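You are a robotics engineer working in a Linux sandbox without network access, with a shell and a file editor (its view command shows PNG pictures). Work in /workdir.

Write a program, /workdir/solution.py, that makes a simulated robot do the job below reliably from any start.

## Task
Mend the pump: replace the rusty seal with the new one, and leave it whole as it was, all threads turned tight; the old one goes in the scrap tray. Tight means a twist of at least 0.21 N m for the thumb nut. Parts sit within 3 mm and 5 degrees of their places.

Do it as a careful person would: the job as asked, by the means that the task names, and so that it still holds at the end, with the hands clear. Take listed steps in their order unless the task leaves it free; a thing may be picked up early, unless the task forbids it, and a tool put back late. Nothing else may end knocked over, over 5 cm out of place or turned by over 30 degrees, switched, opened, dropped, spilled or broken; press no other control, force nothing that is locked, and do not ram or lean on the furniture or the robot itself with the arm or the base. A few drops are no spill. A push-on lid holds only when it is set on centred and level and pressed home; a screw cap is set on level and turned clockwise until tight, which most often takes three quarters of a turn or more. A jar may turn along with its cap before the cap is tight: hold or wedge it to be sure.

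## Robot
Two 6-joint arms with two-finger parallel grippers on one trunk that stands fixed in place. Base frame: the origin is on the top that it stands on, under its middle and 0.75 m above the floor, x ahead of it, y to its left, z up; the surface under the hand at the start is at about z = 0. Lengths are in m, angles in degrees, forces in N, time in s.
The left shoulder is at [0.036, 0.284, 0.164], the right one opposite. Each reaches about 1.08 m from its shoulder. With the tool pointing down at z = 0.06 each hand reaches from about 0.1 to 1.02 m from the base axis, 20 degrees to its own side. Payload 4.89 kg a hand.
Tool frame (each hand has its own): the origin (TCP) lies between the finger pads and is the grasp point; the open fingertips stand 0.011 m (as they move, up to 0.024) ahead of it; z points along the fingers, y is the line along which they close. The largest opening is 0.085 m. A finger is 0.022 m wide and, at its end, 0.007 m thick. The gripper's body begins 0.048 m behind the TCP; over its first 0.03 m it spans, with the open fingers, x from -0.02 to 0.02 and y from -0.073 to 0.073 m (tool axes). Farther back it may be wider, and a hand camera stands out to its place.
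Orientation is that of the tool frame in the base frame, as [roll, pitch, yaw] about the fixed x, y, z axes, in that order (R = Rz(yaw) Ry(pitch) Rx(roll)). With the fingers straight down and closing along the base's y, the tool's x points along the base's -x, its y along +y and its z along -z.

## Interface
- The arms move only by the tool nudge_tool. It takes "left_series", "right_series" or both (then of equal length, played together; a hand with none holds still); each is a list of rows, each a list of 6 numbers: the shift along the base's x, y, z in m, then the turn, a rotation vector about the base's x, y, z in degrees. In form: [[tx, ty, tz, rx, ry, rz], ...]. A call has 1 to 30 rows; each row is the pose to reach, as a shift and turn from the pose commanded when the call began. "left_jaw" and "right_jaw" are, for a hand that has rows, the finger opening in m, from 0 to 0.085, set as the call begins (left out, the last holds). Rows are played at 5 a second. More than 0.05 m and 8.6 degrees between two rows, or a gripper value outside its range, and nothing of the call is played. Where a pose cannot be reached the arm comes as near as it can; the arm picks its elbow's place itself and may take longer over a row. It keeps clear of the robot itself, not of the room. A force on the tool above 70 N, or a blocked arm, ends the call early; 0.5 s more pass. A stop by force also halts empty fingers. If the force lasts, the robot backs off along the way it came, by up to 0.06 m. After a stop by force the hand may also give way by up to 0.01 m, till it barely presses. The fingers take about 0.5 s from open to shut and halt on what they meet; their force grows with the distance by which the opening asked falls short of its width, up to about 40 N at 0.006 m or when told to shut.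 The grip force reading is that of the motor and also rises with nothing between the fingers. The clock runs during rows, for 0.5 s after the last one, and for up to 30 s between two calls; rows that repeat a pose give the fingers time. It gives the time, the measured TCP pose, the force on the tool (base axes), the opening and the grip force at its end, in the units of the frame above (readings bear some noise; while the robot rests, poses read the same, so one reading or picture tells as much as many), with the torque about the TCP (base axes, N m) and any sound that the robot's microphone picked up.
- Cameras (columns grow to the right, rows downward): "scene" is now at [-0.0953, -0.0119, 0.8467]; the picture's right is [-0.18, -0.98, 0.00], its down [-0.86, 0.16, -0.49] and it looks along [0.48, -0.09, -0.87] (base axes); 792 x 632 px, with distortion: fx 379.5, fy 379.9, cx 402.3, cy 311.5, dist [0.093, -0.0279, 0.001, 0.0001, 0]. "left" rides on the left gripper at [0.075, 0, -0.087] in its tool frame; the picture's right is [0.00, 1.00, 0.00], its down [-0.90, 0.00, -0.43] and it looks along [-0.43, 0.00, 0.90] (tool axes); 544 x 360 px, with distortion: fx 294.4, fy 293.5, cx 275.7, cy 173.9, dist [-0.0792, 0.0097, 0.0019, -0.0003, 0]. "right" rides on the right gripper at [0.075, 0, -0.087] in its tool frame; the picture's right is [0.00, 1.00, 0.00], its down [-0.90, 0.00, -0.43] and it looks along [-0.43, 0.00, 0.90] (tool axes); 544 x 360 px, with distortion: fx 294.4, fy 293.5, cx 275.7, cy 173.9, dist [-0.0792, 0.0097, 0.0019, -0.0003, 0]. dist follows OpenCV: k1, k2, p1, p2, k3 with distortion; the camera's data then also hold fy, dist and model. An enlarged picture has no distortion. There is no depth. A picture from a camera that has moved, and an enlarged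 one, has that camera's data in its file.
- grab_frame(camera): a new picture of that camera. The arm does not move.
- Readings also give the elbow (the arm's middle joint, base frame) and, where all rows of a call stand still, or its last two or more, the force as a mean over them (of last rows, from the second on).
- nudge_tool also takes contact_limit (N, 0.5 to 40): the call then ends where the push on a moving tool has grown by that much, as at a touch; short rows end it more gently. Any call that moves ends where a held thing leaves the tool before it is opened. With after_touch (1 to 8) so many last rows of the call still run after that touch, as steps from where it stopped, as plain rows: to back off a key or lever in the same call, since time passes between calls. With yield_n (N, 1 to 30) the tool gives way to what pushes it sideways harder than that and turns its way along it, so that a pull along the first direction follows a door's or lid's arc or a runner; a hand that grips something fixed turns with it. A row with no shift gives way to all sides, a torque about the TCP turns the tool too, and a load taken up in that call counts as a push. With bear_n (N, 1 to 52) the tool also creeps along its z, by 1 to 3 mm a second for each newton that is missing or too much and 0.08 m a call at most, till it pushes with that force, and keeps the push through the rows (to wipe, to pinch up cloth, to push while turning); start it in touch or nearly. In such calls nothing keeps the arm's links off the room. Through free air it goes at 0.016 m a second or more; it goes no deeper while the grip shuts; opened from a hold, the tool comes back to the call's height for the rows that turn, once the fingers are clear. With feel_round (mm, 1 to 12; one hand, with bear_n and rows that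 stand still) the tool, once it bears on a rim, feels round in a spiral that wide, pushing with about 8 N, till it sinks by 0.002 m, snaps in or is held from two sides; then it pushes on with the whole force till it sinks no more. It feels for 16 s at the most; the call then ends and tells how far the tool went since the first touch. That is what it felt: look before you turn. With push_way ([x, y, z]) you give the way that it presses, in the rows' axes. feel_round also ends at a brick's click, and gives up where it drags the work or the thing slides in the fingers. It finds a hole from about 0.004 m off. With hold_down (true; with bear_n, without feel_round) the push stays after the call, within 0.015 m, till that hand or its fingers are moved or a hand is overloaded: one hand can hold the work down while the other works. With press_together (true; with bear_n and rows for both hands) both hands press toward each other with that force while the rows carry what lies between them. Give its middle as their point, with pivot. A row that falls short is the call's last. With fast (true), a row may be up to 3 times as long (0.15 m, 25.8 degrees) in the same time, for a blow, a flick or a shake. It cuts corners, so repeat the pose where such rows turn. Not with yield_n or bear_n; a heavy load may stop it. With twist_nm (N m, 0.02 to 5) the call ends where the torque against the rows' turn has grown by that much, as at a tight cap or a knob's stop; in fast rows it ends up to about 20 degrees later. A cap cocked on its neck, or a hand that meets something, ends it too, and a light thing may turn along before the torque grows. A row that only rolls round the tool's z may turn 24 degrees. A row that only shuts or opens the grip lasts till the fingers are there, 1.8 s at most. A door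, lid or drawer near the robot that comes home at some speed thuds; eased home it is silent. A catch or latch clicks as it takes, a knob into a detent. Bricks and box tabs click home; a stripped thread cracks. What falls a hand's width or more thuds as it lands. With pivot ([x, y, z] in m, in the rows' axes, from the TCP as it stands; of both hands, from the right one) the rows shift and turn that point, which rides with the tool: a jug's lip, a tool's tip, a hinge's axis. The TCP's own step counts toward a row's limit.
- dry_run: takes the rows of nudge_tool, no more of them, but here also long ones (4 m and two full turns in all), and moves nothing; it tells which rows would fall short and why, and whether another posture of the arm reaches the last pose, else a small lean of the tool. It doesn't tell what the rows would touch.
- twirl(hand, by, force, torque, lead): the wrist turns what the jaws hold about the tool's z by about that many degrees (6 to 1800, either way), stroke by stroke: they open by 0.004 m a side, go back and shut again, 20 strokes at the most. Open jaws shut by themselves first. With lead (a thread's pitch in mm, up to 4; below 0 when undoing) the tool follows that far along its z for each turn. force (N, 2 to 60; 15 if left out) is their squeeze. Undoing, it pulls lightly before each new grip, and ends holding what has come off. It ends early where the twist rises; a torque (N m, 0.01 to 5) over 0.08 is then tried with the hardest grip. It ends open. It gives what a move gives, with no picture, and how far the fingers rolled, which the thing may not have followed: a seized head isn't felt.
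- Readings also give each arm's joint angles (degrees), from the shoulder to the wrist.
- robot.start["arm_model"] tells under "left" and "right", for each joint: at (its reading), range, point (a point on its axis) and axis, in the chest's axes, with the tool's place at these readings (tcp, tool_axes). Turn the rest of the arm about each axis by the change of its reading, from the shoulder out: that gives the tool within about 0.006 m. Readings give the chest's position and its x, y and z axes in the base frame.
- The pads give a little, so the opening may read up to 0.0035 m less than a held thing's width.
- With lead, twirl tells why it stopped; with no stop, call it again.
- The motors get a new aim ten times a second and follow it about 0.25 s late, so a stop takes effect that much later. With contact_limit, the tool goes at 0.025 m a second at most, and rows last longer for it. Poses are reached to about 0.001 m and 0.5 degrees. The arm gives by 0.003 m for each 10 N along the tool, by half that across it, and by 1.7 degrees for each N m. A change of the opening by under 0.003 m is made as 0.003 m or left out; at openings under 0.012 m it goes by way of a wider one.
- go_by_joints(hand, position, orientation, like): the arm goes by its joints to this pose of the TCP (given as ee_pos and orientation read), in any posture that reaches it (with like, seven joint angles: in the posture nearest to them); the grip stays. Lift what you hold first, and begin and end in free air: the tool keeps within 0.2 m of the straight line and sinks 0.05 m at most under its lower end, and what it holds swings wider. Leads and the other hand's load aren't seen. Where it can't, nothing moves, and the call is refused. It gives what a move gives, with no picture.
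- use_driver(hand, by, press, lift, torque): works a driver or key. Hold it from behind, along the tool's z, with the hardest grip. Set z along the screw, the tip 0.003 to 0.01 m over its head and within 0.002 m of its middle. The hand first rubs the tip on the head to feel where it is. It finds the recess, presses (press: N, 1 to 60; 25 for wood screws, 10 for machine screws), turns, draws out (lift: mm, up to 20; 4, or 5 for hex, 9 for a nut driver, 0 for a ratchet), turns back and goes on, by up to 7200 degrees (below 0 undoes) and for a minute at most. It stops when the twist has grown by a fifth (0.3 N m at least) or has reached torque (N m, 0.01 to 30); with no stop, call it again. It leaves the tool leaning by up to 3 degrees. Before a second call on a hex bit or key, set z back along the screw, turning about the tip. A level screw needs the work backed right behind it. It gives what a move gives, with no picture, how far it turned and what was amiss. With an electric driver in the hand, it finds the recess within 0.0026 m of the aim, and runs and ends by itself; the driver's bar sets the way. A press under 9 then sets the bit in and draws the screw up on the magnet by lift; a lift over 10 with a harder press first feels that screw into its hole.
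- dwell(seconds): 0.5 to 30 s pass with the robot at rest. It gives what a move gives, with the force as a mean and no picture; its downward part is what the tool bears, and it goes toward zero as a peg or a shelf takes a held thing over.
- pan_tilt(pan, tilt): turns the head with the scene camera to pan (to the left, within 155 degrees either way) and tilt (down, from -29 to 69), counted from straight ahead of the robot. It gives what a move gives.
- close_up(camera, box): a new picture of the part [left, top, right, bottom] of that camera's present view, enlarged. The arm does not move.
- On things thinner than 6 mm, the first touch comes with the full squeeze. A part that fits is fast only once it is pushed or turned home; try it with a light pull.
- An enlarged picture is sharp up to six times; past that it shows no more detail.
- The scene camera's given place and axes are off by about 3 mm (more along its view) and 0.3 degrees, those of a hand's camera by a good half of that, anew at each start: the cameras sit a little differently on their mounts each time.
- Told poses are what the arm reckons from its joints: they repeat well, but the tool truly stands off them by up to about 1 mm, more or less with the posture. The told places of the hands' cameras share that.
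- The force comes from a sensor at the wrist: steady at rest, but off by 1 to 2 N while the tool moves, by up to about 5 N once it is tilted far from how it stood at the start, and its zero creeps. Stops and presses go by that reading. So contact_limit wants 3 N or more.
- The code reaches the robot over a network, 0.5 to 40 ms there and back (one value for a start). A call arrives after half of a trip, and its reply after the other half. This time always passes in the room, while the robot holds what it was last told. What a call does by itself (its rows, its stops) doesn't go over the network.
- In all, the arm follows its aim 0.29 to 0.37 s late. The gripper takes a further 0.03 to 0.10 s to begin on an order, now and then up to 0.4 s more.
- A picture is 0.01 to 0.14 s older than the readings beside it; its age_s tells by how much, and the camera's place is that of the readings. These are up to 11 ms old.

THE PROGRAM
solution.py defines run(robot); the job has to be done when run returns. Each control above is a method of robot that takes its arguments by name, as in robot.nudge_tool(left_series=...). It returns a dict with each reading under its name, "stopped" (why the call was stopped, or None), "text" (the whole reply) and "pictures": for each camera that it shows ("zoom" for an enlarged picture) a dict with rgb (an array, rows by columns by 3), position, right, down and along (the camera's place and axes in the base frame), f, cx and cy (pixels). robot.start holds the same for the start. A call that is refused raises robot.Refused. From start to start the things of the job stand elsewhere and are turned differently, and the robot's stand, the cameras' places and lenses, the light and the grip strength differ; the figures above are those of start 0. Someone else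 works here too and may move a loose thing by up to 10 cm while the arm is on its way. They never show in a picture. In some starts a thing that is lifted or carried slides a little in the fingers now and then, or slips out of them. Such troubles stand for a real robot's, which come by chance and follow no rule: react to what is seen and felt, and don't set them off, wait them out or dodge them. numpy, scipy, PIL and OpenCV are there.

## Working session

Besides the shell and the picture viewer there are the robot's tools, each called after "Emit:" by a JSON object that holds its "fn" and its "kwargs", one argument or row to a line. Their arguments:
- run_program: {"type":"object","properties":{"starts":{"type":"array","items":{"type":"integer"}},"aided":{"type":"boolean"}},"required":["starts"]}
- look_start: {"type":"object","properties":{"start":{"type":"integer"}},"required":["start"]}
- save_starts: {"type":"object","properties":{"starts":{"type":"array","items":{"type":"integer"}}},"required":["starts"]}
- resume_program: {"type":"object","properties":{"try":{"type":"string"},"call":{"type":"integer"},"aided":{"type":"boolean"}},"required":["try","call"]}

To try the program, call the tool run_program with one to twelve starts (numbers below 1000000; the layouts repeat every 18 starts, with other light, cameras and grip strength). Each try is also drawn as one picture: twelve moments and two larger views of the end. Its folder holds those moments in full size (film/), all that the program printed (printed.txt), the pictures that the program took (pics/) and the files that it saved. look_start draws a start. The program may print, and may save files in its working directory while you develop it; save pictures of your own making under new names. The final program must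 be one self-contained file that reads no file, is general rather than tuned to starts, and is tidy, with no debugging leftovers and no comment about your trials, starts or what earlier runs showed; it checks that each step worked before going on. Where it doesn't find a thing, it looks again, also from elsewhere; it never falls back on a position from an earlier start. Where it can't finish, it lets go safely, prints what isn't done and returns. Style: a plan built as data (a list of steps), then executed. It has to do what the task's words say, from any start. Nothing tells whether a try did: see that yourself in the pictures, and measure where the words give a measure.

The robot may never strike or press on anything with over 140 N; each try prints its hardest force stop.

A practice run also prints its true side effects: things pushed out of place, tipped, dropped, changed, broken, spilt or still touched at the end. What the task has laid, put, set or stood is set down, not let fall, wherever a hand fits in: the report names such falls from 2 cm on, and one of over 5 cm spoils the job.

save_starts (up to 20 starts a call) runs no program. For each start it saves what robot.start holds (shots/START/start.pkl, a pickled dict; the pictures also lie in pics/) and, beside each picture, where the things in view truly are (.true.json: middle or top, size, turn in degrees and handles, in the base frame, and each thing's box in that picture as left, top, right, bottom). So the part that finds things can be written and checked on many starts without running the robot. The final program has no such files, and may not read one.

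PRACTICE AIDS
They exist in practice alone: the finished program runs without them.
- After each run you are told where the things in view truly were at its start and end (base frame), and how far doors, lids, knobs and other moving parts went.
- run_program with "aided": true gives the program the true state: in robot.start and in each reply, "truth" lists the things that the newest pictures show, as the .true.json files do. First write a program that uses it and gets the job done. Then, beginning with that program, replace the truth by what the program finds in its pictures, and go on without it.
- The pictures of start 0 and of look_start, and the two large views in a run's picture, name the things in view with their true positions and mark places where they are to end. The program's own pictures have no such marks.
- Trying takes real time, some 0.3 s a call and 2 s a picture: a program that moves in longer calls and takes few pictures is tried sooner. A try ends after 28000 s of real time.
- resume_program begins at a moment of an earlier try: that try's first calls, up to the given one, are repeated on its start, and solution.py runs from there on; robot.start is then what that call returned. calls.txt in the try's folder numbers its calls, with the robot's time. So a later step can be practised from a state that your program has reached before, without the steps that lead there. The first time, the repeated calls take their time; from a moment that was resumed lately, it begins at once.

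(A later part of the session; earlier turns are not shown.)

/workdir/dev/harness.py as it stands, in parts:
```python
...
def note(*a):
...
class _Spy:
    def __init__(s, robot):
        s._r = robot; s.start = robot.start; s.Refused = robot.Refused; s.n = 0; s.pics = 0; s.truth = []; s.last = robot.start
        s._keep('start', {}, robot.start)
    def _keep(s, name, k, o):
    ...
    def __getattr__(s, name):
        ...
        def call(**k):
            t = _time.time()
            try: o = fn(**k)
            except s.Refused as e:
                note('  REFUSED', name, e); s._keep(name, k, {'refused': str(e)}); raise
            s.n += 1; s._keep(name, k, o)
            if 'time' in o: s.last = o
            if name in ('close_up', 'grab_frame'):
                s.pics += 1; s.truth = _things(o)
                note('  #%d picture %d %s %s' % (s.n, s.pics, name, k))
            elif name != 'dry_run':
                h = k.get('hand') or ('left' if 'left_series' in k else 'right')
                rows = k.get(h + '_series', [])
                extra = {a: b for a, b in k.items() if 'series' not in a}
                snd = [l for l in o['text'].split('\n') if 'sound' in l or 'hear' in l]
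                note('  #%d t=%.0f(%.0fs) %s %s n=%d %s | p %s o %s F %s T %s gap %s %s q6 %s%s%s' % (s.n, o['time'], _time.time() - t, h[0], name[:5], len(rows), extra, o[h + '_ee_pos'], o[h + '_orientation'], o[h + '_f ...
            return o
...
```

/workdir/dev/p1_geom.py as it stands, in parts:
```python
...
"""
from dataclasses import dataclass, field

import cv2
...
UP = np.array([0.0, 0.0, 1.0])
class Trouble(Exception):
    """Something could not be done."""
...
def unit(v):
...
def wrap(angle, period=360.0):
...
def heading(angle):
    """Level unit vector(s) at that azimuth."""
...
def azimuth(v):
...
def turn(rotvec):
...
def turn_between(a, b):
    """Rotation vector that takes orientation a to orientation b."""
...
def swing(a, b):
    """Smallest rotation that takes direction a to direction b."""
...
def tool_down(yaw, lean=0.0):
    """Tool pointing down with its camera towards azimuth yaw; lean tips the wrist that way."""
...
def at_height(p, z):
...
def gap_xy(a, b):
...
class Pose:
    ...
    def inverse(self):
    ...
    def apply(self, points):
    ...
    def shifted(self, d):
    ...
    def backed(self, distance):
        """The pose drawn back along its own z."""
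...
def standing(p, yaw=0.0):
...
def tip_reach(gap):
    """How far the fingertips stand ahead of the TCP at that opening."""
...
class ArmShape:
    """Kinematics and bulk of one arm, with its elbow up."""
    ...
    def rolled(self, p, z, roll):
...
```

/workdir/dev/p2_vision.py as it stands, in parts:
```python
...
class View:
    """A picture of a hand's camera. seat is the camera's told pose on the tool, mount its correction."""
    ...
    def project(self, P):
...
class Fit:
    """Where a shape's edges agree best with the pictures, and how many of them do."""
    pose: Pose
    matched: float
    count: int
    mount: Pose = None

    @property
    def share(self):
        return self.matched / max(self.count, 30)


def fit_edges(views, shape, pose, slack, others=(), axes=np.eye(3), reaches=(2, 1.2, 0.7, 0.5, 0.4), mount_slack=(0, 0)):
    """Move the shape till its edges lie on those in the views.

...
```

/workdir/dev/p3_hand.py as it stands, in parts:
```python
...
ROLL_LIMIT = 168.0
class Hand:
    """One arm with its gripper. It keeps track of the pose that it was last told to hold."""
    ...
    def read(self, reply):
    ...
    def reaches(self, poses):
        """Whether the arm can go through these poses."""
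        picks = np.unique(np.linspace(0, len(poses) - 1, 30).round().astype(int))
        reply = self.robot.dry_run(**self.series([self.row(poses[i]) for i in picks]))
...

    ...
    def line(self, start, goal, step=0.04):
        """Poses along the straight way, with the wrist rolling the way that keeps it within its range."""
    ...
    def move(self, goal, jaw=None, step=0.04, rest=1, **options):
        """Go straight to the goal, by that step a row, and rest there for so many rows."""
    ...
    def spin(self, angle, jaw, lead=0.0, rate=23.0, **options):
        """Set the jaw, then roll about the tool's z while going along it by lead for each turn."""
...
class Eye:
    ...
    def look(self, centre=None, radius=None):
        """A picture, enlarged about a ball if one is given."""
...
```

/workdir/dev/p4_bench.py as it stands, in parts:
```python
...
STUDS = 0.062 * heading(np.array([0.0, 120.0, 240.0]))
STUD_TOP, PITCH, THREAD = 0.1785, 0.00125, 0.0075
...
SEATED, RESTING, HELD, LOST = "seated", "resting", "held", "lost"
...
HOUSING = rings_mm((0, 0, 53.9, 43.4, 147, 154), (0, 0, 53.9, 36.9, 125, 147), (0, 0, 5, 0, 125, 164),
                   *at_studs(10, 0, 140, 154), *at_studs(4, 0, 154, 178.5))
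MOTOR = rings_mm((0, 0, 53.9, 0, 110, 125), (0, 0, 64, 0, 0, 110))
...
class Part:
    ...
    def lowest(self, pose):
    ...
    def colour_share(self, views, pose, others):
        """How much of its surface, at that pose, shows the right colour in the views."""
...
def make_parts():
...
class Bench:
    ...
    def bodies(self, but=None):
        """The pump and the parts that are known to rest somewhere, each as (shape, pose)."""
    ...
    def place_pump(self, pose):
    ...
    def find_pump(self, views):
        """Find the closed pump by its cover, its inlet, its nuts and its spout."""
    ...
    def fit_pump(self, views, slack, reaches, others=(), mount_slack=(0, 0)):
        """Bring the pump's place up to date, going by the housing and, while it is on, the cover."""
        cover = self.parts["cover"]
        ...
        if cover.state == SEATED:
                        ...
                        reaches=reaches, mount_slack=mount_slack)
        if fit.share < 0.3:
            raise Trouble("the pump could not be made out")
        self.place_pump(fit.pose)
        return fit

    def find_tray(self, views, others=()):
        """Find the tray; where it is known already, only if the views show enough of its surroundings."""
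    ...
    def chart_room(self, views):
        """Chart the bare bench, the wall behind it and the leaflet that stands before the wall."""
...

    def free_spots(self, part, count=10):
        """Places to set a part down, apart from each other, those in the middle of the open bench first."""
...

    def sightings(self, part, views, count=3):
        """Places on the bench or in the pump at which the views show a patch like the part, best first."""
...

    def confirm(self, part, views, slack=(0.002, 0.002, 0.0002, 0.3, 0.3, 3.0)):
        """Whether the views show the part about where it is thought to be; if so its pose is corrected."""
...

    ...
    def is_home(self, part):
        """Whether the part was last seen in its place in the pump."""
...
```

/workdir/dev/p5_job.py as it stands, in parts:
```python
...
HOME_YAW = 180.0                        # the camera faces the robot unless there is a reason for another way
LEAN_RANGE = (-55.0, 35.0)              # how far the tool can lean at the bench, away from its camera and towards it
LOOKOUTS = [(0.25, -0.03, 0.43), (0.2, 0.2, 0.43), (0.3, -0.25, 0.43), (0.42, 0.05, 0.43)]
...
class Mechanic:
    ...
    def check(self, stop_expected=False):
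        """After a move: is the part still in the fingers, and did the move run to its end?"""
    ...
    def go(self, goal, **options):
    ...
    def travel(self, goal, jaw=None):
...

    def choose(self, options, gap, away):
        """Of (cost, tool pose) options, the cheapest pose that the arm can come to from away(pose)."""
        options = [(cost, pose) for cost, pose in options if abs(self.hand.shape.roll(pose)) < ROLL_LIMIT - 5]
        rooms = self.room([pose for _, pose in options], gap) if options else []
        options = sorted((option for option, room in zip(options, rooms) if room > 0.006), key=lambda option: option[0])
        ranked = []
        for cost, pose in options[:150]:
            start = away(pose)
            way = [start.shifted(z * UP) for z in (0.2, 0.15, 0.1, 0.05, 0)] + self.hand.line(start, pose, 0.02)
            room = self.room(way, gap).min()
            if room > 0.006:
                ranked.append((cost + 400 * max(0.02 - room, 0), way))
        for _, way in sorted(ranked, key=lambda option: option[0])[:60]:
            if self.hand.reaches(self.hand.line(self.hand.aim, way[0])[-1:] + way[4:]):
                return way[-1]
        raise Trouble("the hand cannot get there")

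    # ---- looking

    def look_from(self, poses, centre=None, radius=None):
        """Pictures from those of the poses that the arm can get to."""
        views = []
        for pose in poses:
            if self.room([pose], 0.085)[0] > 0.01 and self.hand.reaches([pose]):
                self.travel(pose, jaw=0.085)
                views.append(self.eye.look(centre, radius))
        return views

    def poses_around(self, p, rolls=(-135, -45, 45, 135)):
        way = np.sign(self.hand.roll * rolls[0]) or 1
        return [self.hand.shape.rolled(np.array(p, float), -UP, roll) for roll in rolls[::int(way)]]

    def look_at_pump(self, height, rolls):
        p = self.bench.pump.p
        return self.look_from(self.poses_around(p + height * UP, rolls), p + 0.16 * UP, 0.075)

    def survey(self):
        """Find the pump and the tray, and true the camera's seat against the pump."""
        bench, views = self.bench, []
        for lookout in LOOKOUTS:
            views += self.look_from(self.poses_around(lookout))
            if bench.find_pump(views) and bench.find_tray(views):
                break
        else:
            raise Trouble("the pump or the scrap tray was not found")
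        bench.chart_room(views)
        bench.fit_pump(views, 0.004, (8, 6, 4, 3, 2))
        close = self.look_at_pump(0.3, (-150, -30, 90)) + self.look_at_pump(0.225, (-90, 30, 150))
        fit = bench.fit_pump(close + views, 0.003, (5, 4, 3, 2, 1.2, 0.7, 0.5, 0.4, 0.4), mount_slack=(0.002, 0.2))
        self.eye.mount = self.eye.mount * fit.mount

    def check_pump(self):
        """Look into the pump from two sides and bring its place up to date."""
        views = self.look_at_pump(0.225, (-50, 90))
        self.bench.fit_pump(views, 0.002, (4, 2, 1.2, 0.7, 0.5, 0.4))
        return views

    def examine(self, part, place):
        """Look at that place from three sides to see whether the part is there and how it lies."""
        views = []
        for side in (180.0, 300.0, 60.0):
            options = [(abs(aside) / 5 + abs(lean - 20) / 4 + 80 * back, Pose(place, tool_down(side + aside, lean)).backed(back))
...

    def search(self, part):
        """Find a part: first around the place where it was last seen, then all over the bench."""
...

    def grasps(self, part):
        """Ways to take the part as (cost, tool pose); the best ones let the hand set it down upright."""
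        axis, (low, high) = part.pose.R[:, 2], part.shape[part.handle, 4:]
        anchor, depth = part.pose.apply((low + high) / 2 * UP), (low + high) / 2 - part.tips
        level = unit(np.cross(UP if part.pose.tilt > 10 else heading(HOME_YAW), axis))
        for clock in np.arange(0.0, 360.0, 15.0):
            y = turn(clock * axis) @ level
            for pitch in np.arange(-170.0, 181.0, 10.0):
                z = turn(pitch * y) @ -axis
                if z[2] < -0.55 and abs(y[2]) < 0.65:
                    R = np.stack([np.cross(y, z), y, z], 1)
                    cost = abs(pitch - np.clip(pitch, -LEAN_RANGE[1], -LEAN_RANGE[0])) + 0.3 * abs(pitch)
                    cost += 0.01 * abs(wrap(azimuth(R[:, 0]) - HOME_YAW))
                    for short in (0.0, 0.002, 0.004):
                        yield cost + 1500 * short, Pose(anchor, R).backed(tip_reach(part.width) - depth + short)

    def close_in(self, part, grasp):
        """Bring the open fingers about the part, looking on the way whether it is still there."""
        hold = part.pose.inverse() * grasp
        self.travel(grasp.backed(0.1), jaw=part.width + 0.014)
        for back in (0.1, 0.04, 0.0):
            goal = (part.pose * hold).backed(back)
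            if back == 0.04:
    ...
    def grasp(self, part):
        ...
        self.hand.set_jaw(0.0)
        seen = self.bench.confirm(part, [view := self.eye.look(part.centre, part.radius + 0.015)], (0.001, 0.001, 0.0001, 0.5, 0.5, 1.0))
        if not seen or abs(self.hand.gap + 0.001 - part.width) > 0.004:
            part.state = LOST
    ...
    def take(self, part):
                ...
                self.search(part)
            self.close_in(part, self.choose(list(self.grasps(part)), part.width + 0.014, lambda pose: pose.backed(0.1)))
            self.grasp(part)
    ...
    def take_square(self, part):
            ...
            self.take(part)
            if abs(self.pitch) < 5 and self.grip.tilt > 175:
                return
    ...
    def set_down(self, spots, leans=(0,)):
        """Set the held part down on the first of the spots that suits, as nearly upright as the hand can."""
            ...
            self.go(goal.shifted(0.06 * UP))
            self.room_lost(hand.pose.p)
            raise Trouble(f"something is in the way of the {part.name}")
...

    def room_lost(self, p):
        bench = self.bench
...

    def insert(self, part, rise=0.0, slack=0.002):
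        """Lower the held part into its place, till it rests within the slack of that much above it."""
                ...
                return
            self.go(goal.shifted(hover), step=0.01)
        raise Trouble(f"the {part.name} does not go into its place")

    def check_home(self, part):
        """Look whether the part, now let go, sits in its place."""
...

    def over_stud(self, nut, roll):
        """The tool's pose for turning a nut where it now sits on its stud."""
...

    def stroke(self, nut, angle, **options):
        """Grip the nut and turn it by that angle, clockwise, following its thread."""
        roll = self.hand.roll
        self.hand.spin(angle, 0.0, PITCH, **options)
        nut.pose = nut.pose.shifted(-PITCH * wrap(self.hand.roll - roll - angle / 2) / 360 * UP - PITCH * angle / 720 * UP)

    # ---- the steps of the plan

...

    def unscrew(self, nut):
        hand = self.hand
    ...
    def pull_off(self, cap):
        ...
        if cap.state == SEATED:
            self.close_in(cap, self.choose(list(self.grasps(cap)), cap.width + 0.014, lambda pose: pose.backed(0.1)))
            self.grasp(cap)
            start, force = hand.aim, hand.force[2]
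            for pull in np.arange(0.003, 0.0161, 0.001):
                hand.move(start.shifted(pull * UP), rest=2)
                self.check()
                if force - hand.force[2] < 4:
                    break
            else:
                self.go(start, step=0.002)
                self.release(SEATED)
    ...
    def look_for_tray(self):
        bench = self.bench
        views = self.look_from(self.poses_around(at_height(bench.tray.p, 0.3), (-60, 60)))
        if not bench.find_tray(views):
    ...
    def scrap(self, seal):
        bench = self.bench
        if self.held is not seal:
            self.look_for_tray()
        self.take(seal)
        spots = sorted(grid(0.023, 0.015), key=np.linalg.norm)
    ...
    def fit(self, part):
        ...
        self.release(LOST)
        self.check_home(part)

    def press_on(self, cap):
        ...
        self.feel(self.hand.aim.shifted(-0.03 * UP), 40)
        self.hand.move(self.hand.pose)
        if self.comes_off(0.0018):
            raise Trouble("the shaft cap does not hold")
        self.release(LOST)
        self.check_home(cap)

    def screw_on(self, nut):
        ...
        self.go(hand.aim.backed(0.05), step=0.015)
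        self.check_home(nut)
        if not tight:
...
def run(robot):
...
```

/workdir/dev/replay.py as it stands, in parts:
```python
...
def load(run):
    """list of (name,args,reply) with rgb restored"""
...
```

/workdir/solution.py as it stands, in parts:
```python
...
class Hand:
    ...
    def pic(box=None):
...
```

```bash
cd /workdir; python3 - <<'E'
def edit(f,*pairs):
    s=open(f).read()
    for a,b in pairs:
        assert s.count(a)==1,(f,a,s.count(a))
        s=s.replace(a,b)
    open(f,'w').write(s)
def between(f,a,b,new):
    s=open(f).read(); i=s.index(a); j=s.index(b,i); open(f,'w').write(s[:i]+new+s[j:])
open('dev/ed.py','w').write('''def edit(f,*pairs):
    s=open(f).read()
    for a,b in pairs:
        assert s.count(a)==1,(f,a,s.count(a))
        s=s.replace(a,b)
    open(f,'w').write(s)
def between(f,a,b,new):
    s=open(f).read(); i=s.index(a); j=s.index(b,i); open(f,'w').write(s[:i]+new+s[j:])
P1,P2,P3,P4,P5=['/workdir/dev/'+n+'.py' for n in ('p1_geom','p2_vision','p3_hand','p4_bench','p5_job')]
''')
exec(open('dev/ed.py').read())
edit(P1,("from dataclasses import dataclass, field\n","import heapq\nfrom dataclasses import dataclass, field\n"))
edit(P3,('''        """Whether the arm can go through these poses."""
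''','''        """Whether the arm can go over to the first of these poses and on through the others."""
        poses = self.line(Pose(at_height(self.aim.p, max(self.aim.p[2], poses[0].p[2])), self.aim.R), poses[0], 0.1) + poses
'''))
edit(P4,('''        if fit.share < 0.3:
            raise Trouble("the pump could not be made out")
        self.place_pump(fit.pose)
        return fit
''','''        if fit.share < 0.3:
            return None
        self.place_pump(fit.pose)
        return fit
'''),("slack=(0.002, 0.002, 0.0002, 0.3, 0.3, 3.0)","slack=(0.002, 0.002, 0, 0, 0, 3.0)"),
('"""Bring the pump\'s place up to date, going by the housing and, while it is on, the cover."""','"""Bring the pump\'s place up to date by the housing and, while it is on, the cover. None if it is not there."""'),
('''    def free_spots(self''','''    def rule_out(self, p):
        self.room = np.minimum(self.room, np.linalg.norm(self.cells - at_height(p, 0), axis=-1) - 0.04)

    def free_spots(self'''))
between(P5,"    def choose(self","    # ---- looking",'''    def choose(self, options, gap, away):
        """Of (cost, tool pose) options, the cheapest that the arm can come down to by way of away(pose).

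        Little room on the way adds to the cost.
        """
        queue = [(cost, k, pose, None) for k, (cost, pose) in enumerate(options)
                 if abs(self.hand.shape.roll(pose)) < ROLL_LIMIT - 5]
        heapq.heapify(queue)
        while queue:
            cost, k, pose, way = heapq.heappop(queue)
            if way is None:
                way = [away(pose).shifted(z * UP) for z in (0.2, 0.15, 0.1, 0.05, 0)] + self.hand.line(away(pose), pose, 0.02)
                room = self.room(way, gap).min()
                if room > 0.006:
                    heapq.heappush(queue, (cost + 400 * max(0.02 - room, 0), k, pose, way))
            elif self.hand.reaches(way):
                return pose
        raise Trouble("the hand cannot get there")

''')
between(P5,"    def look_from(self","    def examine(",'''    def look_from(self, poses, centre=None, radius=None):
        """Pictures from those of the poses that the arm can get to."""
        views = []
        for pose in poses:
            if self.room([pose], 0.085)[0] > 0.01 and self.hand.reaches([pose]):
                self.travel(pose, jaw=None if self.held else 0.085)
                views.append(self.eye.look(centre, radius))
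        return views

    def poses_around(self, p, yaws=(20, 110, 200, 290)):
        """Upright poses at p with the camera facing those ways, in the order that suits the wrist."""
        shape, p = self.hand.shape, np.array(p, float)
        rolls = sorted(np.clip(shape.roll(Pose(p, tool_down(yaw))), -ROLL_LIMIT, ROLL_LIMIT) for yaw in yaws)
        if self.hand.roll > (rolls[0] + rolls[-1]) / 2:
            rolls.reverse()
        return [shape.rolled(p, -UP, roll) for roll in rolls]

    def look_at_pump(self, height, yaws):
        p = self.bench.pump.p
        return self.look_from(self.poses_around(p + height * UP, yaws), p + 0.16 * UP, 0.075)

    def check_pump(self, part=None):
        """Look into the pump from two sides to bring its place up to date, and to see that a part just fitted sits right."""
        bench, facing = self.bench, HOME_YAW
        if part:
            part.state, part.pose = SEATED, bench.pump * part.seat
            facing = azimuth(part.pose.p - bench.pump.p) if part.seat.p[:2].any() else facing
        views = self.look_at_pump(0.225, (facing - 65, facing + 65))
        found = bench.fit_pump(views, 0.002, (4, 2, 1.2, 0.7, 0.5, 0.4))
        if part and not (found and bench.confirm(part, views, (0.001, 0.001, 0.002, 2.0, 2.0, 1.0)) and bench.is_home(part)):
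            part.state = LOST
            raise Trouble(f"the {part.name} does not sit in its place")
        bench.place_pump(bench.pump)

''')
between(P5,"    def grasps(self","    def close_in(",'''    def grasps(self, part):
        """Ways to take the part as (cost, tool pose); the best ones let the hand set it down upright."""
        axis, handle = part.pose.R[:, 2], part.shape[part.handle, 4:].mean()
        anchor = part.pose.apply(handle * UP)
        headroom = anchor[2] - part.lowest(part.pose) - 0.002
        level = unit(np.cross(UP if part.pose.tilt > 10 else heading(HOME_YAW), axis))
        for clock in np.arange(0.0, 360.0, 15.0):
            y = turn(clock * axis) @ level
            for pitch in np.arange(-170.0, 181.0, 10.0):
                z = turn(pitch * y) @ -axis
                x = np.cross(y, z)
                if z[2] < -0.55 and abs(y[2]) < 0.65:
                    depth = min(handle - part.tips, (headroom - 0.011 * abs(x[2])) / -z[2])
                    tilt_left = abs(pitch + np.clip(-pitch, *LEAN_RANGE))
                    cost = tilt_left + 0.4 * abs(pitch) + 0.01 * abs(wrap(azimuth(x) - HOME_YAW))
                    if depth > -0.002:
                        yield cost, Pose(anchor, np.stack([x, y, z], 1)).backed(tip_reach(part.width) - depth)

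    def best_grasp(self, part):
        return self.choose(self.grasps(part), part.jaw, lambda pose: pose.backed(0.1))

''')
between(P5,"    def room_lost(","    def insert(","")
between(P5,"    def check_home(","    def over_stud(","")
between(P5,"    def stroke(","    # ---- the steps",'''    def stroke(self, nut, angle, **options):
        """Grip the nut and turn it clockwise by that angle, following its thread as far as its seat."""
        roll, lead = self.hand.roll, PITCH if angle < 0 or nut.pose.p[2] > nut.seat.p[2] else 0.0
        self.hand.spin(angle, 0.0, lead, **options)
        nut.pose = nut.pose.shifted(-lead * (self.hand.roll - roll) / 360 * UP)

''')
edit(P5,
("        seen = self.bench.confirm(part, [view := self.eye.look(part.centre, part.radius + 0.015)], (0.001, 0.001, 0.0001, 0.5, 0.5, 1.0))\n        if not seen or","        view = self.eye.look(part.centre, part.radius + 0.015)\n        if not self.bench.confirm(part, [view]) or"),
("            self.close_in(part, self.choose(list(self.grasps(part)), part.width + 0.014, lambda pose: pose.backed(0.1)))","            self.close_in(part, self.best_grasp(part))"),
("            self.close_in(cap, self.choose(list(self.grasps(cap)), cap.width + 0.014, lambda pose: pose.backed(0.1)))","            self.close_in(cap, self.best_grasp(cap))"),
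("if abs(self.pitch) < 5 and self.grip.tilt > 175:","if self.grip.tilt > 175:"),
("self.room_lost(hand.pose.p)","self.bench.rule_out(hand.pose.p)"),
('''            self.go(goal.shifted(hover), step=0.01)
        raise''','''            self.go(goal.shifted(hover), step=0.01)
        self.set_down(bench.free_spots(part))
        raise'''),
("        self.hand.move(self.hand.pose)\n",""),
("self.check_home(part)","self.check_pump(part)"),("self.check_home(cap)","self.check_pump(cap)"),("self.check_home(nut)","self.check_pump(nut)"),
("at_height(bench.tray.p, 0.3), (-60, 60))","at_height(bench.tray.p, 0.3), (HOME_YAW - 90, HOME_YAW))"),
('''        if self.held is not seal:
            self.look_for_tray()
''','''        self.look_for_tray()
'''),
('''    def unscrew(self, nut):''','''    def survey(self):
        """Find the pump, the tray and the new seal, and true the camera's seat against the pump."""
        bench, views = self.bench, []
        for lookout in LOOKOUTS:
            views += self.look_from(self.poses_around(lookout))
            if bench.find_pump(views) and bench.find_tray(views):
                break
        else:
            raise Trouble("the pump or the scrap tray was not found")
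        bench.chart_room(views)
        bench.fit_pump(views, 0.004, (8, 6, 4, 3, 2))
        close = self.look_at_pump(0.3, (0, 120, 240)) + self.look_at_pump(0.225, (60, 180, 300))
        fit = bench.fit_pump(close + views, 0.003, (5, 4, 3, 2, 1.2, 0.7, 0.5, 0.4, 0.4), mount_slack=(0.002, 0.2))
        if not fit:
            raise Trouble("the pump could not be made out")
        self.eye.mount = self.eye.mount * fit.mount
        seal = bench.parts["new seal"]
        for place in bench.sightings(seal, views):
            seal.pose = standing(at_height(place, 0.0))
            if bench.confirm(seal, views):
                seal.state = RESTING
                return
        self.search(seal)

    def unscrew(self, nut):'''),
('''            for pull in np.arange(0.003, 0.0161, 0.001):
                hand.move(start.shifted(pull * UP), rest=2)
                self.check()
                if force - hand.force[2] < 4:
                    break
            else:
''','''            for pull in np.arange(0.003, 0.0161, 0.001):
                hand.move(start.shifted(pull * UP), rest=2)
                self.check()
                if force - hand.force[2] < 4 or hand.pose.p[2] > start.p[2] + 0.003:
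                    break
            if force - hand.force[2] >= 4:
'''),
)
s=open(P5).read().replace("part.width + 0.014","part.jaw"); open(P5,'w').write(s)
edit(P4,('''    @property
    def radius(self):''','''    @property
    def jaw(self):
        """The opening with which the fingers come to it and leave it."""
        return self.width + 0.014

    @property
    def radius(self):'''))
E
cat > dev/build.sh <<'E'
#!/bin/bash
# build.sh [extra footer files]  -> solution.py
cd /workdir; cat dev/p1_geom.py dev/p2_vision.py dev/p3_hand.py dev/p4_bench.py dev/p5_job.py "$@" > solution.py
E
chmod +x dev/build.sh
cat > dev/trace.py <<'E'


# ---- tracing of the vision results (development only)
_R = [None]; _fits = []
def print(*a): note('PRINT', *a); _bi.print(*a)
def _mm(v): return (np.array(v) * 1000).round(1).tolist()
_NAMES = {'cover': 'pump cover', 'diffuser': 'diffuser plate'}
def _true(part, pose):
    name = 'thumb nut' if 'nut' in part.name else _NAMES.get(part.name, part.name)
    c = pose.apply(part.height / 2 * UP)
    xs = sorted((x for x in _R[0].truth if x['name'] == name), key=lambda x: np.linalg.norm(np.array(x['centre']) - c))
    return 'TRUE %s tilt %s yaw %s' % (xs[0]['centre'], xs[0].get('tilt'), xs[0]['yaw']) if xs else ''
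_fit_edges = fit_edges
def fit_edges(*a, **k):
    f = _fit_edges(*a, **k); _fits.append(f); del _fits[:-40]; return f
def _wrap(cls, name, after):
    fn = getattr(cls, name)
    def w(self, *a, **k):
        t = _time.time(); r = fn(self, *a, **k); after(self, r, *a, **k)
        if _time.time() - t > 6 and cls is Bench: note('   SLOW', name, round(_time.time() - t))
        return r
    setattr(cls, name, w)
def _confirm(s, r, part, views, *a):
    f = _fits[-1]; note('   confirm', part.name, r, _mm(f.pose.p), 'tilt %.1f yaw %.1f share %.2f n %d col %.2f' % (f.pose.tilt, f.pose.yaw, f.share, f.count, part.colour_share(views, f.pose, s.bodies(but=part))), _true(part, f.pose))
_wrap(Bench, 'confirm', _confirm)
_wrap(Bench, 'fit_pump', lambda s, r, views, *a, **k: note('   pump', _mm(_fits[-1].pose.p)[:2], 'yaw %.2f share %.2f n %d views %d' % (_fits[-1].pose.yaw, _fits[-1].share, _fits[-1].count, len(views)), ('mount %s %s' % (_mm(r.mount.p), turn_between(np.eye(3), r.mount.R).round(2))) if r and k.get('mount_slack') else ''))
_wrap(Bench, 'sightings', lambda s, r, part, *a: note('   sightings', part.name, [_mm(p) for p in r]))
_wrap(Bench, 'find_tray', lambda s, r, *a: note('   tray', r, s.tray and (_mm(s.tray.p), s.tray.yaw)))
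_wrap(Mechanic, 'check_grip', lambda s, r: note('   grip', s.held.name, _mm(s.grip.p), 'tilt %.1f' % s.grip.tilt, 'steady %.2f slid %.2f n %d' % (_fits[-2].share, _fits[-1].share, _fits[-2].count), 'slid at', _mm((r.tool.inverse() * _fits[-1].pose).p), 'world', _mm((r.tool * s.grip).p), _true(s.held, r.tool * s.grip)))
_wrap(Mechanic, 'grasp', lambda s, r, part: note('   grasped', part.name, _mm(s.grip.p), 'tilt %.1f' % s.grip.tilt))
_wrap(Mechanic, 'choose', lambda s, r, *a: note('   chose', _mm(r.p), 'yaw %.0f lean %.0f' % (r.yaw, 180 - r.tilt), 'dry', _R[0].dry))
_make_plan = make_plan
def make_plan(m):
    _R[0] = m.hand.robot; _R.append(m)
    def logged(task, action):
        def f(*a): note('STEP', task); return action(*a)
        return f
    return [(t, logged(t, a), p) for t, a, p in _make_plan(m)]
E
python3 - <<'E'
exec(open('/workdir/dev/ed.py').read())
edit('/workdir/dev/harness.py',("s.n = 0; s.pics = 0;","s.n = 0; s.pics = 0; s.dry = 0;"),
("            elif name != 'dry_run':","            elif name == 'dry_run':\n                s.dry += 1\n                for a in o:\n                    if 'short' in a: note('  dry', str(o[a])[:150])\n            else:"),
("s.n += 1; s._keep(name, k, o)","s.n += 1\n            if name != 'dry_run': s._keep(name, k, o)"))
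E
cat > dev/mock.py <<'E'
"""toy stand-in for the robot: painter's renderer + kinematic contacts. usage: mock.py layout [drop=name:pose ...]"""
import sys,os,pickle,json,glob,time
W='/workdir/'; sys.path.insert(0,W+'dev')
src=''.join(open(W+'dev/'+n+'.py').read() for n in ('p1_geom','p2_vision','p3_hand','p4_bench','p5_job','harness','trace'))
lay=int(sys.argv[1]); opts=sys.argv[2:]; out=f'/tmp/mock{lay}'; os.makedirs(out,exist_ok=True); os.chdir(out)
for f in glob.glob('*'): os.remove(f)
open('prog.py','w').write(src); exec(compile(src,'prog.py','exec'))
rng=np.random.default_rng(lay+len(opts))
RGB=dict(teal=(55,105,120),blue=(55,95,180),brass=(170,130,40),red=(180,55,50),rust=(135,85,62),white=(215,207,188),dark=(40,40,42),wood=(165,138,103),floor=(175,115,95),paper=(190,190,190),steel=(170,170,175))
LAY={0:(.145,.1,.155,-.23,0,.097,-.118,.357,.308,-88),2:(.195,.1,.167,-.083,-124,.088,.171,.422,.36,-94),3:(.195,.15,.06,-.15,10,.344,.208,.5,.313,-89),5:(.195,.1,.19,-.11,30,.031,-.206,.467,.293,-88),
 11:(.145,.05,.003,-.227,40,.385,.012,.374,.328,-91),14:(.145,0,.16,-.19,60,-.002,-.194,.4,.27,-100),16:(.195,.05,.2,-.26,90,.072,.093,.423,.216,-92),4:(.195,.1,.21,-.23,90,.258,-.096,.466,.287,-71)}[lay%18]
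def ring_quads(shape,cols,n=36):
    Q,C=[],[]; o=heading(np.linspace(0,360,n+1))
    for (x,y,r,b,lo,hi),c in zip(shape,cols):
        prof=[(r,z) for z in np.linspace(lo,hi,int((hi-lo)/0.008)+2)]+[(q,hi) for q in np.linspace(r,b,int((r-b)/0.008)+2)[1:]]+([(b,z) for z in np.linspace(hi,lo,int((hi-lo)/0.008)+2)[1:]] if b else [(0,lo)])+[(q,lo) for q in np.linspace(b,r,int((r-b)/0.008)+2)[1:]]
        for (r0,z0),(r1,z1) in zip(prof,prof[1:]):
            if r0==r1==0: continue
            A,B=r0*o+(x,y,z0),r1*o+(x,y,z1); Q.append(np.stack([A[:-1],A[1:],B[1:],B[:-1]],1)); C+=[RGB[c]]*n
    return np.concatenate(Q),np.array(C,float)
def box_quads(lo,hi,c,step=0.015):
    Q=[]; lo,hi=np.array(lo,float),np.array(hi,float)
    for k in range(3):
        i,j=(k+1)%3,(k+2)%3; a=np.linspace(lo[i],hi[i],int((hi[i]-lo[i])/step)+2); b=np.linspace(lo[j],hi[j],int((hi[j]-lo[j])/step)+2)
        for s,v in((-1,lo[k]),(1,hi[k])):
            for a0,a1 in zip(a,a[1:]):
                for b0,b1 in zip(b,b[1:]):
                    q=np.zeros((4,3)); q[:,k]=v; q[:,i]=(a0,a1,a1,a0); q[:,j]=(b0,b0,b1,b1); Q.append(q[::s])
    return np.array(Q),np.array([RGB[c]]*len(Q),float)
class Mock:
    class Refused(Exception): pass
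    def __init__(s):
        st=pickle.load(open(W+'shots/0/start.pkl','rb')); s.start=dict(st); s.t=0; s.npic=0
        s.aim={h:Hand(s,h).pose for h in('left','right')}; s.pose=dict(s.aim); s.gap=0.085; s.F=np.zeros(3); s.T=np.zeros(3)
        p=st['pictures']['right']; s.p=p; s.seat=s.pose['right'].inverse()*View(p,Pose(np.zeros(3)),Pose(np.zeros(3)),0).camera
        s.mount=Pose(rng.normal(0,0.001,3),turn(rng.normal(0,0.1,3)))
        s.pump=standing([LAY[0],LAY[1],0]); s.tray=standing([LAY[2],LAY[3],0],LAY[4]); s.leaf=standing([LAY[7],LAY[8],0],LAY[9]+90)*standing([-0.0965,-0.21,0])
        s.parts=make_parts(); s.held=None; s.lifts={}
        for q in s.parts.values():
            q.pose=s.pump*q.seat; q.quads=ring_quads(q.shape,q.colours); q.fast='nut' in q.name or 'cap' in q.name; q.turned=0
        s.parts['new seal'].pose=standing([LAY[5],LAY[6],0])
        s.static=[(ring_quads(np.vstack([HOUSING,MOTOR]),['teal','teal','steel']+['teal']*3+['steel']*3+['teal']*2),s.pump),(box_quads((0,-.087,.12),(.035,-.054,.15),'brass'),s.pump),(box_quads((-.12,-.027,0),(.07,.027,.118),'dark'),standing([0,0,0])),(box_quads((0,0,0),(.32,.42,.002),'paper',.04),s.leaf*Pose(np.zeros(3),turn([0,-55,0])))]
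        s.static+=[(box_quads(a,b,'brass'),s.tray) for a,b in(((-.06,-.05,0),(-.057,.05,.028)),((.057,-.05,0),(.06,.05,.028)),((-.06,-.05,0),(.06,-.047,.028)),((-.06,.047,0),(.06,.05,.028)))]
        s.ground=[(box_quads((-1,-1.2,-.76),(1,1.2,-.75),'floor',.2),standing([0,0,0])),(box_quads((LAY[0]+.45,-1.2,-.7),(LAY[0]+.46,1.2,.3),'paper',.1),standing([0,0,0])),(box_quads((-.06,-.6,-.02),(LAY[0]+.45,.9,0),'wood',.05),standing([0,0,0])),(box_quads((-.06,-.05,0),(.06,.05,.004),'brass'),s.tray)]
        s.events=dict(o.split('=') for o in opts)
    def render(s,f,cx,cy,dist):
        told=s.pose['right']*s.seat; pic=dict(position=told.p.round(4),right=told.R[:,0],down=told.R[:,1],along=told.R[:,2],f=f,cx=cx,cy=cy,dist=dist,rgb=np.zeros((4,4,3)))
        v=View(pic,s.seat,s.mount,0); im=np.full((720,1088,3),120,np.uint8); tip=tip_reach(s.gap); g=s.gap/2
        fingers=[(box_quads((-.011,a,tip-.045),(.011,a+.008,tip),'dark',.008),s.pose['right']) for a in(g,-g-.008)]
        for group in [[x] for x in s.ground]+[s.static+[(q.quads,q.pose) for q in s.parts.values()]+fingers]:
            Q=np.concatenate([P.apply(q) for (q,c),P in group]); C=np.concatenate([c for (q,c),P in group])
            N=unit(np.cross(Q[:,2]-Q[:,0],Q[:,3]-Q[:,1])); M=Q.mean(1); L=(Q-v.camera.p)@v.camera.R
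            uv=v.project(Q); ok=(((v.camera.p-M)*N).sum(1)>0)&(L[...,2]>0.01).all(1)&(uv.max(1)>0).all(1)&(uv.min(1)<(544,360)).all(1)
            C=(C*((0.72+0.28*N[:,2]+0.05*N[:,0])*(1+0.8*np.clip(M[:,2],0,1)))[:,None]).clip(0,255); uv=((uv*2+0.5)*16).round().astype(np.int32)
            for k in sorted(np.nonzero(ok)[0],key=(-np.linalg.norm(M-v.camera.p,axis=1)).__getitem__): cv2.fillConvexPoly(im,uv[k],C[k].tolist(),8,4)
        pic['rgb']=(cv2.resize(im,(544,360),interpolation=cv2.INTER_AREA)+rng.normal(0,2,(360,544,3))).clip(0,255).astype(np.uint8)
        s.npic+=1; cv2.imwrite('%03d.png'%s.npic,pic['rgb'][:,:,::-1]); return pic
    def truth(s): return [dict(name='thumb nut' if 'nut' in q.name else _NAMES.get(q.name,q.name),centre=q.pose.apply(q.height/2*UP).round(4).tolist(),tilt=round(q.pose.tilt),yaw=round(q.pose.yaw)) for q in s.parts.values()]
    def grab_frame(s,camera): return dict(pictures={camera:s.render(s.p['f'],s.p['cx'],s.p['cy'],s.p['dist'])},truth=s.truth())
    def close_up(s,camera,box):
        assert 0<=box[0]<box[2]<=544 and 0<=box[1]<box[3]<=360,box
        k=360/(box[3]-box[1]); return dict(pictures={'zoom':s.render(s.p['f']*k,(s.p['cx']-box[0])*k,(s.p['cy']-box[1])*k,np.zeros(5))},truth=s.truth())
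    def dry_run(s,right_series): assert len(right_series)<=30; return {}
    def support(s,q,pose):
        if gap_xy(pose.p,s.pump.p)<0.08 and pose.p[2]>0.1:
            if 'nut' in q.name: return 0.1685 if min(gap_xy(pose.p,x) for x in s.pump.apply(STUDS))<0.001 else 0.1785
            return q.seat.p[2] if gap_xy(pose.p,s.pump.p)<(0.0012 if q.symmetry else 0.002) else 0.17
        return 0.004 if (np.abs(s.tray.inverse().apply(pose.p)[:2])<(.055,.045)).all() else 0.0
    def rest(s,q,tilt=None):
        a=q.pose.R[:,2]; t=q.pose.tilt if tilt is None else tilt; h=unit(at_height(a,0)) if tilt is None else heading(rng.uniform(0,360))
        c=q.centre; R=swing(a,UP if t<50 else h if t<130 else -UP)@q.pose.R; q.pose=Pose(c-R@q.middle,R); q.pose=q.pose.shifted((s.support(q,q.pose)-q.lowest(q.pose))*UP)
    def nudge_tool(s,left_series=None,right_series=None,right_jaw=None,contact_limit=None,twist_nm=None):
        h='left' if left_series else 'right'; rows=np.array(left_series or right_series); assert 1<=len(rows)<=30; a0=s.aim[h]; prev=a0; stop=None
        for r in rows:
            P=Pose(a0.p+r[:3],turn(r[3:])@a0.R); d=turn_between(prev.R,P.R)
            assert np.linalg.norm(P.p-prev.p)<=0.05 and (np.linalg.norm(d)<=8.6 or np.linalg.norm(d)<=24 and np.linalg.norm(np.cross(d,P.R[:,2]))<0.1),(r,d); prev=P
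        if right_jaw is not None:
            T=s.pose['right']
            if right_jaw>0.01:
                if s.held:
                    q,s.held=s.held,None
                    if not q.fast:
                        z=q.lowest(q.pose); s.rest(q)
                        if z-q.lowest(q.pose)>0.01: note('MOCK fall',z-q.lowest(q.pose))
                s.gap=right_jaw
            elif not s.held:
                s.gap=0
                for q in s.parts.values():
                    l=T.inverse().apply(q.pose.apply(q.shape[q.handle,4:].mean()*UP))
                    if abs(l[0])<0.01 and abs(l[1])<0.007 and 0.012<l[2]<0.027:
                        if not q.fast: q.pose=q.pose.shifted(-l[1]*T.R[:,1])
                        s.held,s.gap,s.grip=q,q.width,T.inverse()*q.pose; s.z0=T.p[2]; s.lifts[q.name]=s.lifts.get(q.name,0)+(not q.fast or 'cap' in q.name)
        for r in rows:
            s.t+=0.2; P=Pose(a0.p+r[:3],turn(r[3:])@a0.R); roll=turn_between(s.aim[h].R,P.R)@P.R[:,2]; s.aim[h]=s.pose[h]=P; q=s.held; s.F=np.zeros(3); s.T=np.zeros(3)
            if h=='left': continue
            assert abs(ArmShape(s.start,h).roll(P))<175
            for q2 in s.parts.values():
                if q2 is not q and 'move:'+q2.name in s.events and q2.pose.p[2]<0.01 and not q and np.linalg.norm(P.p-q2.pose.p)<0.14 and s.t>100: q2.pose=q2.pose.shifted(0.09*heading(float(s.events.pop('move:'+q2.name)))); note('MOCK moved')
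            if not q: continue
            new=P*s.grip
            if 'nut' in q.name and abs(roll)>9 and abs(new.p[2]-0.165)<0.006:
                if not q.fast and roll>0: q.fast,q.turned=True,2160
                if q.fast:
                    q.turned-=roll; q.pose=standing(at_height(q.pose.p,0.161+max(q.turned,0)/360*PITCH)); q.fast=q.turned<=2160
                    if q.turned<-25 and twist_nm: stop='the torque grew'; s.T[2]=-.4; break
                    continue
            if q.fast:
                s.F[2]=(q.pose.p[2]-new.p[2])/0.0003
                if 'cap' in q.name and s.F[2]<-20: q.fast=False
                else: s.pose[h]=P.shifted((q.pose.p[2]-new.p[2])*UP); continue
            dip=max(s.support(q,new)-q.lowest(new),s.support(q,new)*(new.p[2]<0.1)-(P.apply([[x,0,tip_reach(s.gap)] for x in(-.011,.011)])[:,2].min()),0); s.F[2]=dip/0.0003; s.pose[h]=P.shifted(dip*UP); q.pose=s.pose[h]*s.grip
            if 'cap' in q.name and s.F[2]>25 and new.p[2]>0.1: q.fast=True
            if contact_limit and s.F[2]>contact_limit: stop="the commanded pose now lies on the row's line"; s.aim[h]=s.pose[h]; s.F[2]=1; break
            k=f'{q.name}:{s.lifts[q.name]}'
            if 'slide:'+k in s.events and P.p[2]>s.z0+0.06: s.grip=s.grip.shifted(np.array(eval(s.events.pop('slide:'+k)))/1000); note('MOCK slide')
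            if 'drop:'+k in s.events and P.p[2]>s.z0+0.06:
                x,y,z,t=eval(s.events.pop('drop:'+k)); q.pose=standing([x,y,z]); s.rest(q,t)
                if z: q.pose=q.pose.shifted((z-q.lowest(q.pose))*UP)
                s.held=None; s.gap=0; stop='the held thing left the tool'; note('MOCK drop',q.pose.p); break
        o=dict(s.start,time=s.t,stopped=stop,text='',pictures={}); s.t+=0.5
        for g in('left','right'):
            o[g+'_ee_pos']=s.pose[g].p.round(4).tolist(); o[g+'_orientation']=Rotation.from_matrix(s.pose[g].R).as_euler('xyz',degrees=True).round(1).tolist()
        o.update(right_ft_force=s.F.round(1).tolist(),right_ft_torque=s.T.tolist(),right_finger_gap=round(s.gap,4)); return o
m=Mock(); t0=time.time(); run(m)
_bi.print('sim %.0f s, real %.0f s, %d pictures'%(m.t,time.time()-t0,m.npic),'unused',m.events)
_bi.print(' | '.join('%s %s %s'%(q.name,_mm((m.pump*q.seat).inverse().apply(q.pose.p)),q.fast) for q in m.parts.values()))
E
timeout 570 python3 dev/mock.py 4; grep -v "^  #" /tmp/mock4/log.txt | head -70
```

```text
unscrew nut 2: the hand cannot get there
unscrew nut 2: the hand cannot get there
unscrew nut 2: the hand cannot get there
unscrew nut 2: the hand cannot get there
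unscrew nut 2: the hand cannot get there
unscrew nut 2: the hand cannot get there
Not done: unscrew nut 2; unscrew nut 3; take off the cover; take out the diffuser; pull off the shaft cap; take out the impeller; put the rusty seal in the scrap tray; fit the new seal; fit the impeller; press on the shaft cap; fit the diffuser; fit the cover; screw nut 1 tight; screw nut 2 tight; screw nut 3 tight; draw the hand clear.
sim 213 s, real 11 s, 20 pictures unused {}
rusty seal [0.0, 0.0, 0.0] False | new seal [63.0, -196.0, -125.0] False | impeller [0.0, 0.0, 0.0] False | shaft cap [0.0, 0.0, 0.0] True | diffuser [0.0, 0.0, 0.0] False | cover [0.0, 0.0, 0.0] False | nut 1 [-151.0, 201.9, -161.0] False | nut 2 [186.0, -353.7, -161.0] False | nut 3 [0.0, 0.0, 0.0] True
STEP swing the left arm aside
STEP find the pump and the scrap tray
   tray True ([210.0, -234.0, 0.0], 92.0)
   pump [193.8, 100.4] yaw 0.43 share 0.58 n 2349 views 4 
   pump [195.0, 100.0] yaw -0.00 share 0.68 n 6591 views 10 mount [-0.7, -0.2, 1.6] [ 0.07 -0.16  0.  ]
   sightings new seal [[62.5, -14.5, 10.0], [257.5, -95.5, 10.0], [362.5, 672.5, 10.0]]
   confirm new seal False [60.8, -16.4, 0.0] tilt 0.0 yaw 0.0 share 0.43 n 487 col 0.09 TRUE [0.258, -0.096, 0.006] tilt 0 yaw 0
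   confirm new seal True [258.0, -95.9, 0.0] tilt 0.0 yaw -0.0 share 0.93 n 633 col 0.55 TRUE [0.258, -0.096, 0.006] tilt 0 yaw 0
STEP unscrew nut 1
   confirm nut 1 True [257.0, 100.0, 161.0] tilt 0.0 yaw -0.0 share 0.93 n 101 col 0.96 TRUE [0.257, 0.1, 0.1688] tilt 0 yaw 0
   confirm nut 1 True [257.0, 100.0, 161.0] tilt 0.0 yaw -0.0 share 0.91 n 100 col 0.95 TRUE [0.257, 0.1, 0.1688] tilt 0 yaw 0
   confirm nut 1 True [257.0, 100.0, 161.0] tilt 0.0 yaw -0.0 share 0.95 n 95 col 0.96 TRUE [0.257, 0.1, 0.1688] tilt 0 yaw 0
   chose [106.0, 302.0, 27.0] yaw -100 lean 0 dry 22
   grip nut 1 [0.1, -0.0, 26.9] tilt 179.9 steady 0.94 slid 0.95 n 100 slid at [0.4, -0.0, 26.5] world [106.0, 301.9, 50.0] TRUE [0.106, 0.3019, 0.0579] tilt 0 yaw -167
   confirm nut 1 True [106.0, 301.9, 0.0] tilt 0.0 yaw -143.3 share 0.97 n 105 col 0.96 TRUE [0.106, 0.3019, 0.0079] tilt 0 yaw -167
   pump [195.0, 100.0] yaw 0.00 share 0.71 n 1427 views 2 
STEP unscrew nut 2
   confirm nut 2 True [164.0, 153.7, 161.0] tilt 0.0 yaw 0.0 share 0.93 n 100 col 0.95 TRUE [0.164, 0.1537, 0.1688] tilt 0 yaw 0
   confirm nut 2 True [164.0, 153.7, 161.0] tilt 0.0 yaw 0.0 share 0.92 n 100 col 0.96 TRUE [0.164, 0.1537, 0.1688] tilt 0 yaw 0
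   confirm nut 2 True [164.0, 153.7, 161.0] tilt 0.0 yaw 0.0 share 0.94 n 96 col 0.95 TRUE [0.164, 0.1537, 0.1688] tilt 0 yaw 0
PRINT unscrew nut 2: the hand cannot get there
STEP unscrew nut 2
PRINT unscrew nut 2: the hand cannot get there
STEP unscrew nut 2
PRINT unscrew nut 2: the hand cannot get there
STEP unscrew nut 2
PRINT unscrew nut 2: the hand cannot get there
STEP unscrew nut 2
PRINT unscrew nut 2: the hand cannot get there
STEP unscrew nut 2
PRINT unscrew nut 2: the hand cannot get there
MOCK fall 0.40304800242361094
PRINT Not done: unscrew nut 2; unscrew nut 3; take off the cover; take out the diffuser; pull off the shaft cap; take out the impeller; put the rusty seal in the scrap tray; fit the new seal; fit the impeller; press on the shaft cap; fit the diffuser; fit the cover; screw nut 1 tight; screw nut 2 tight; screw nut 3 tight; draw the hand clear.
```

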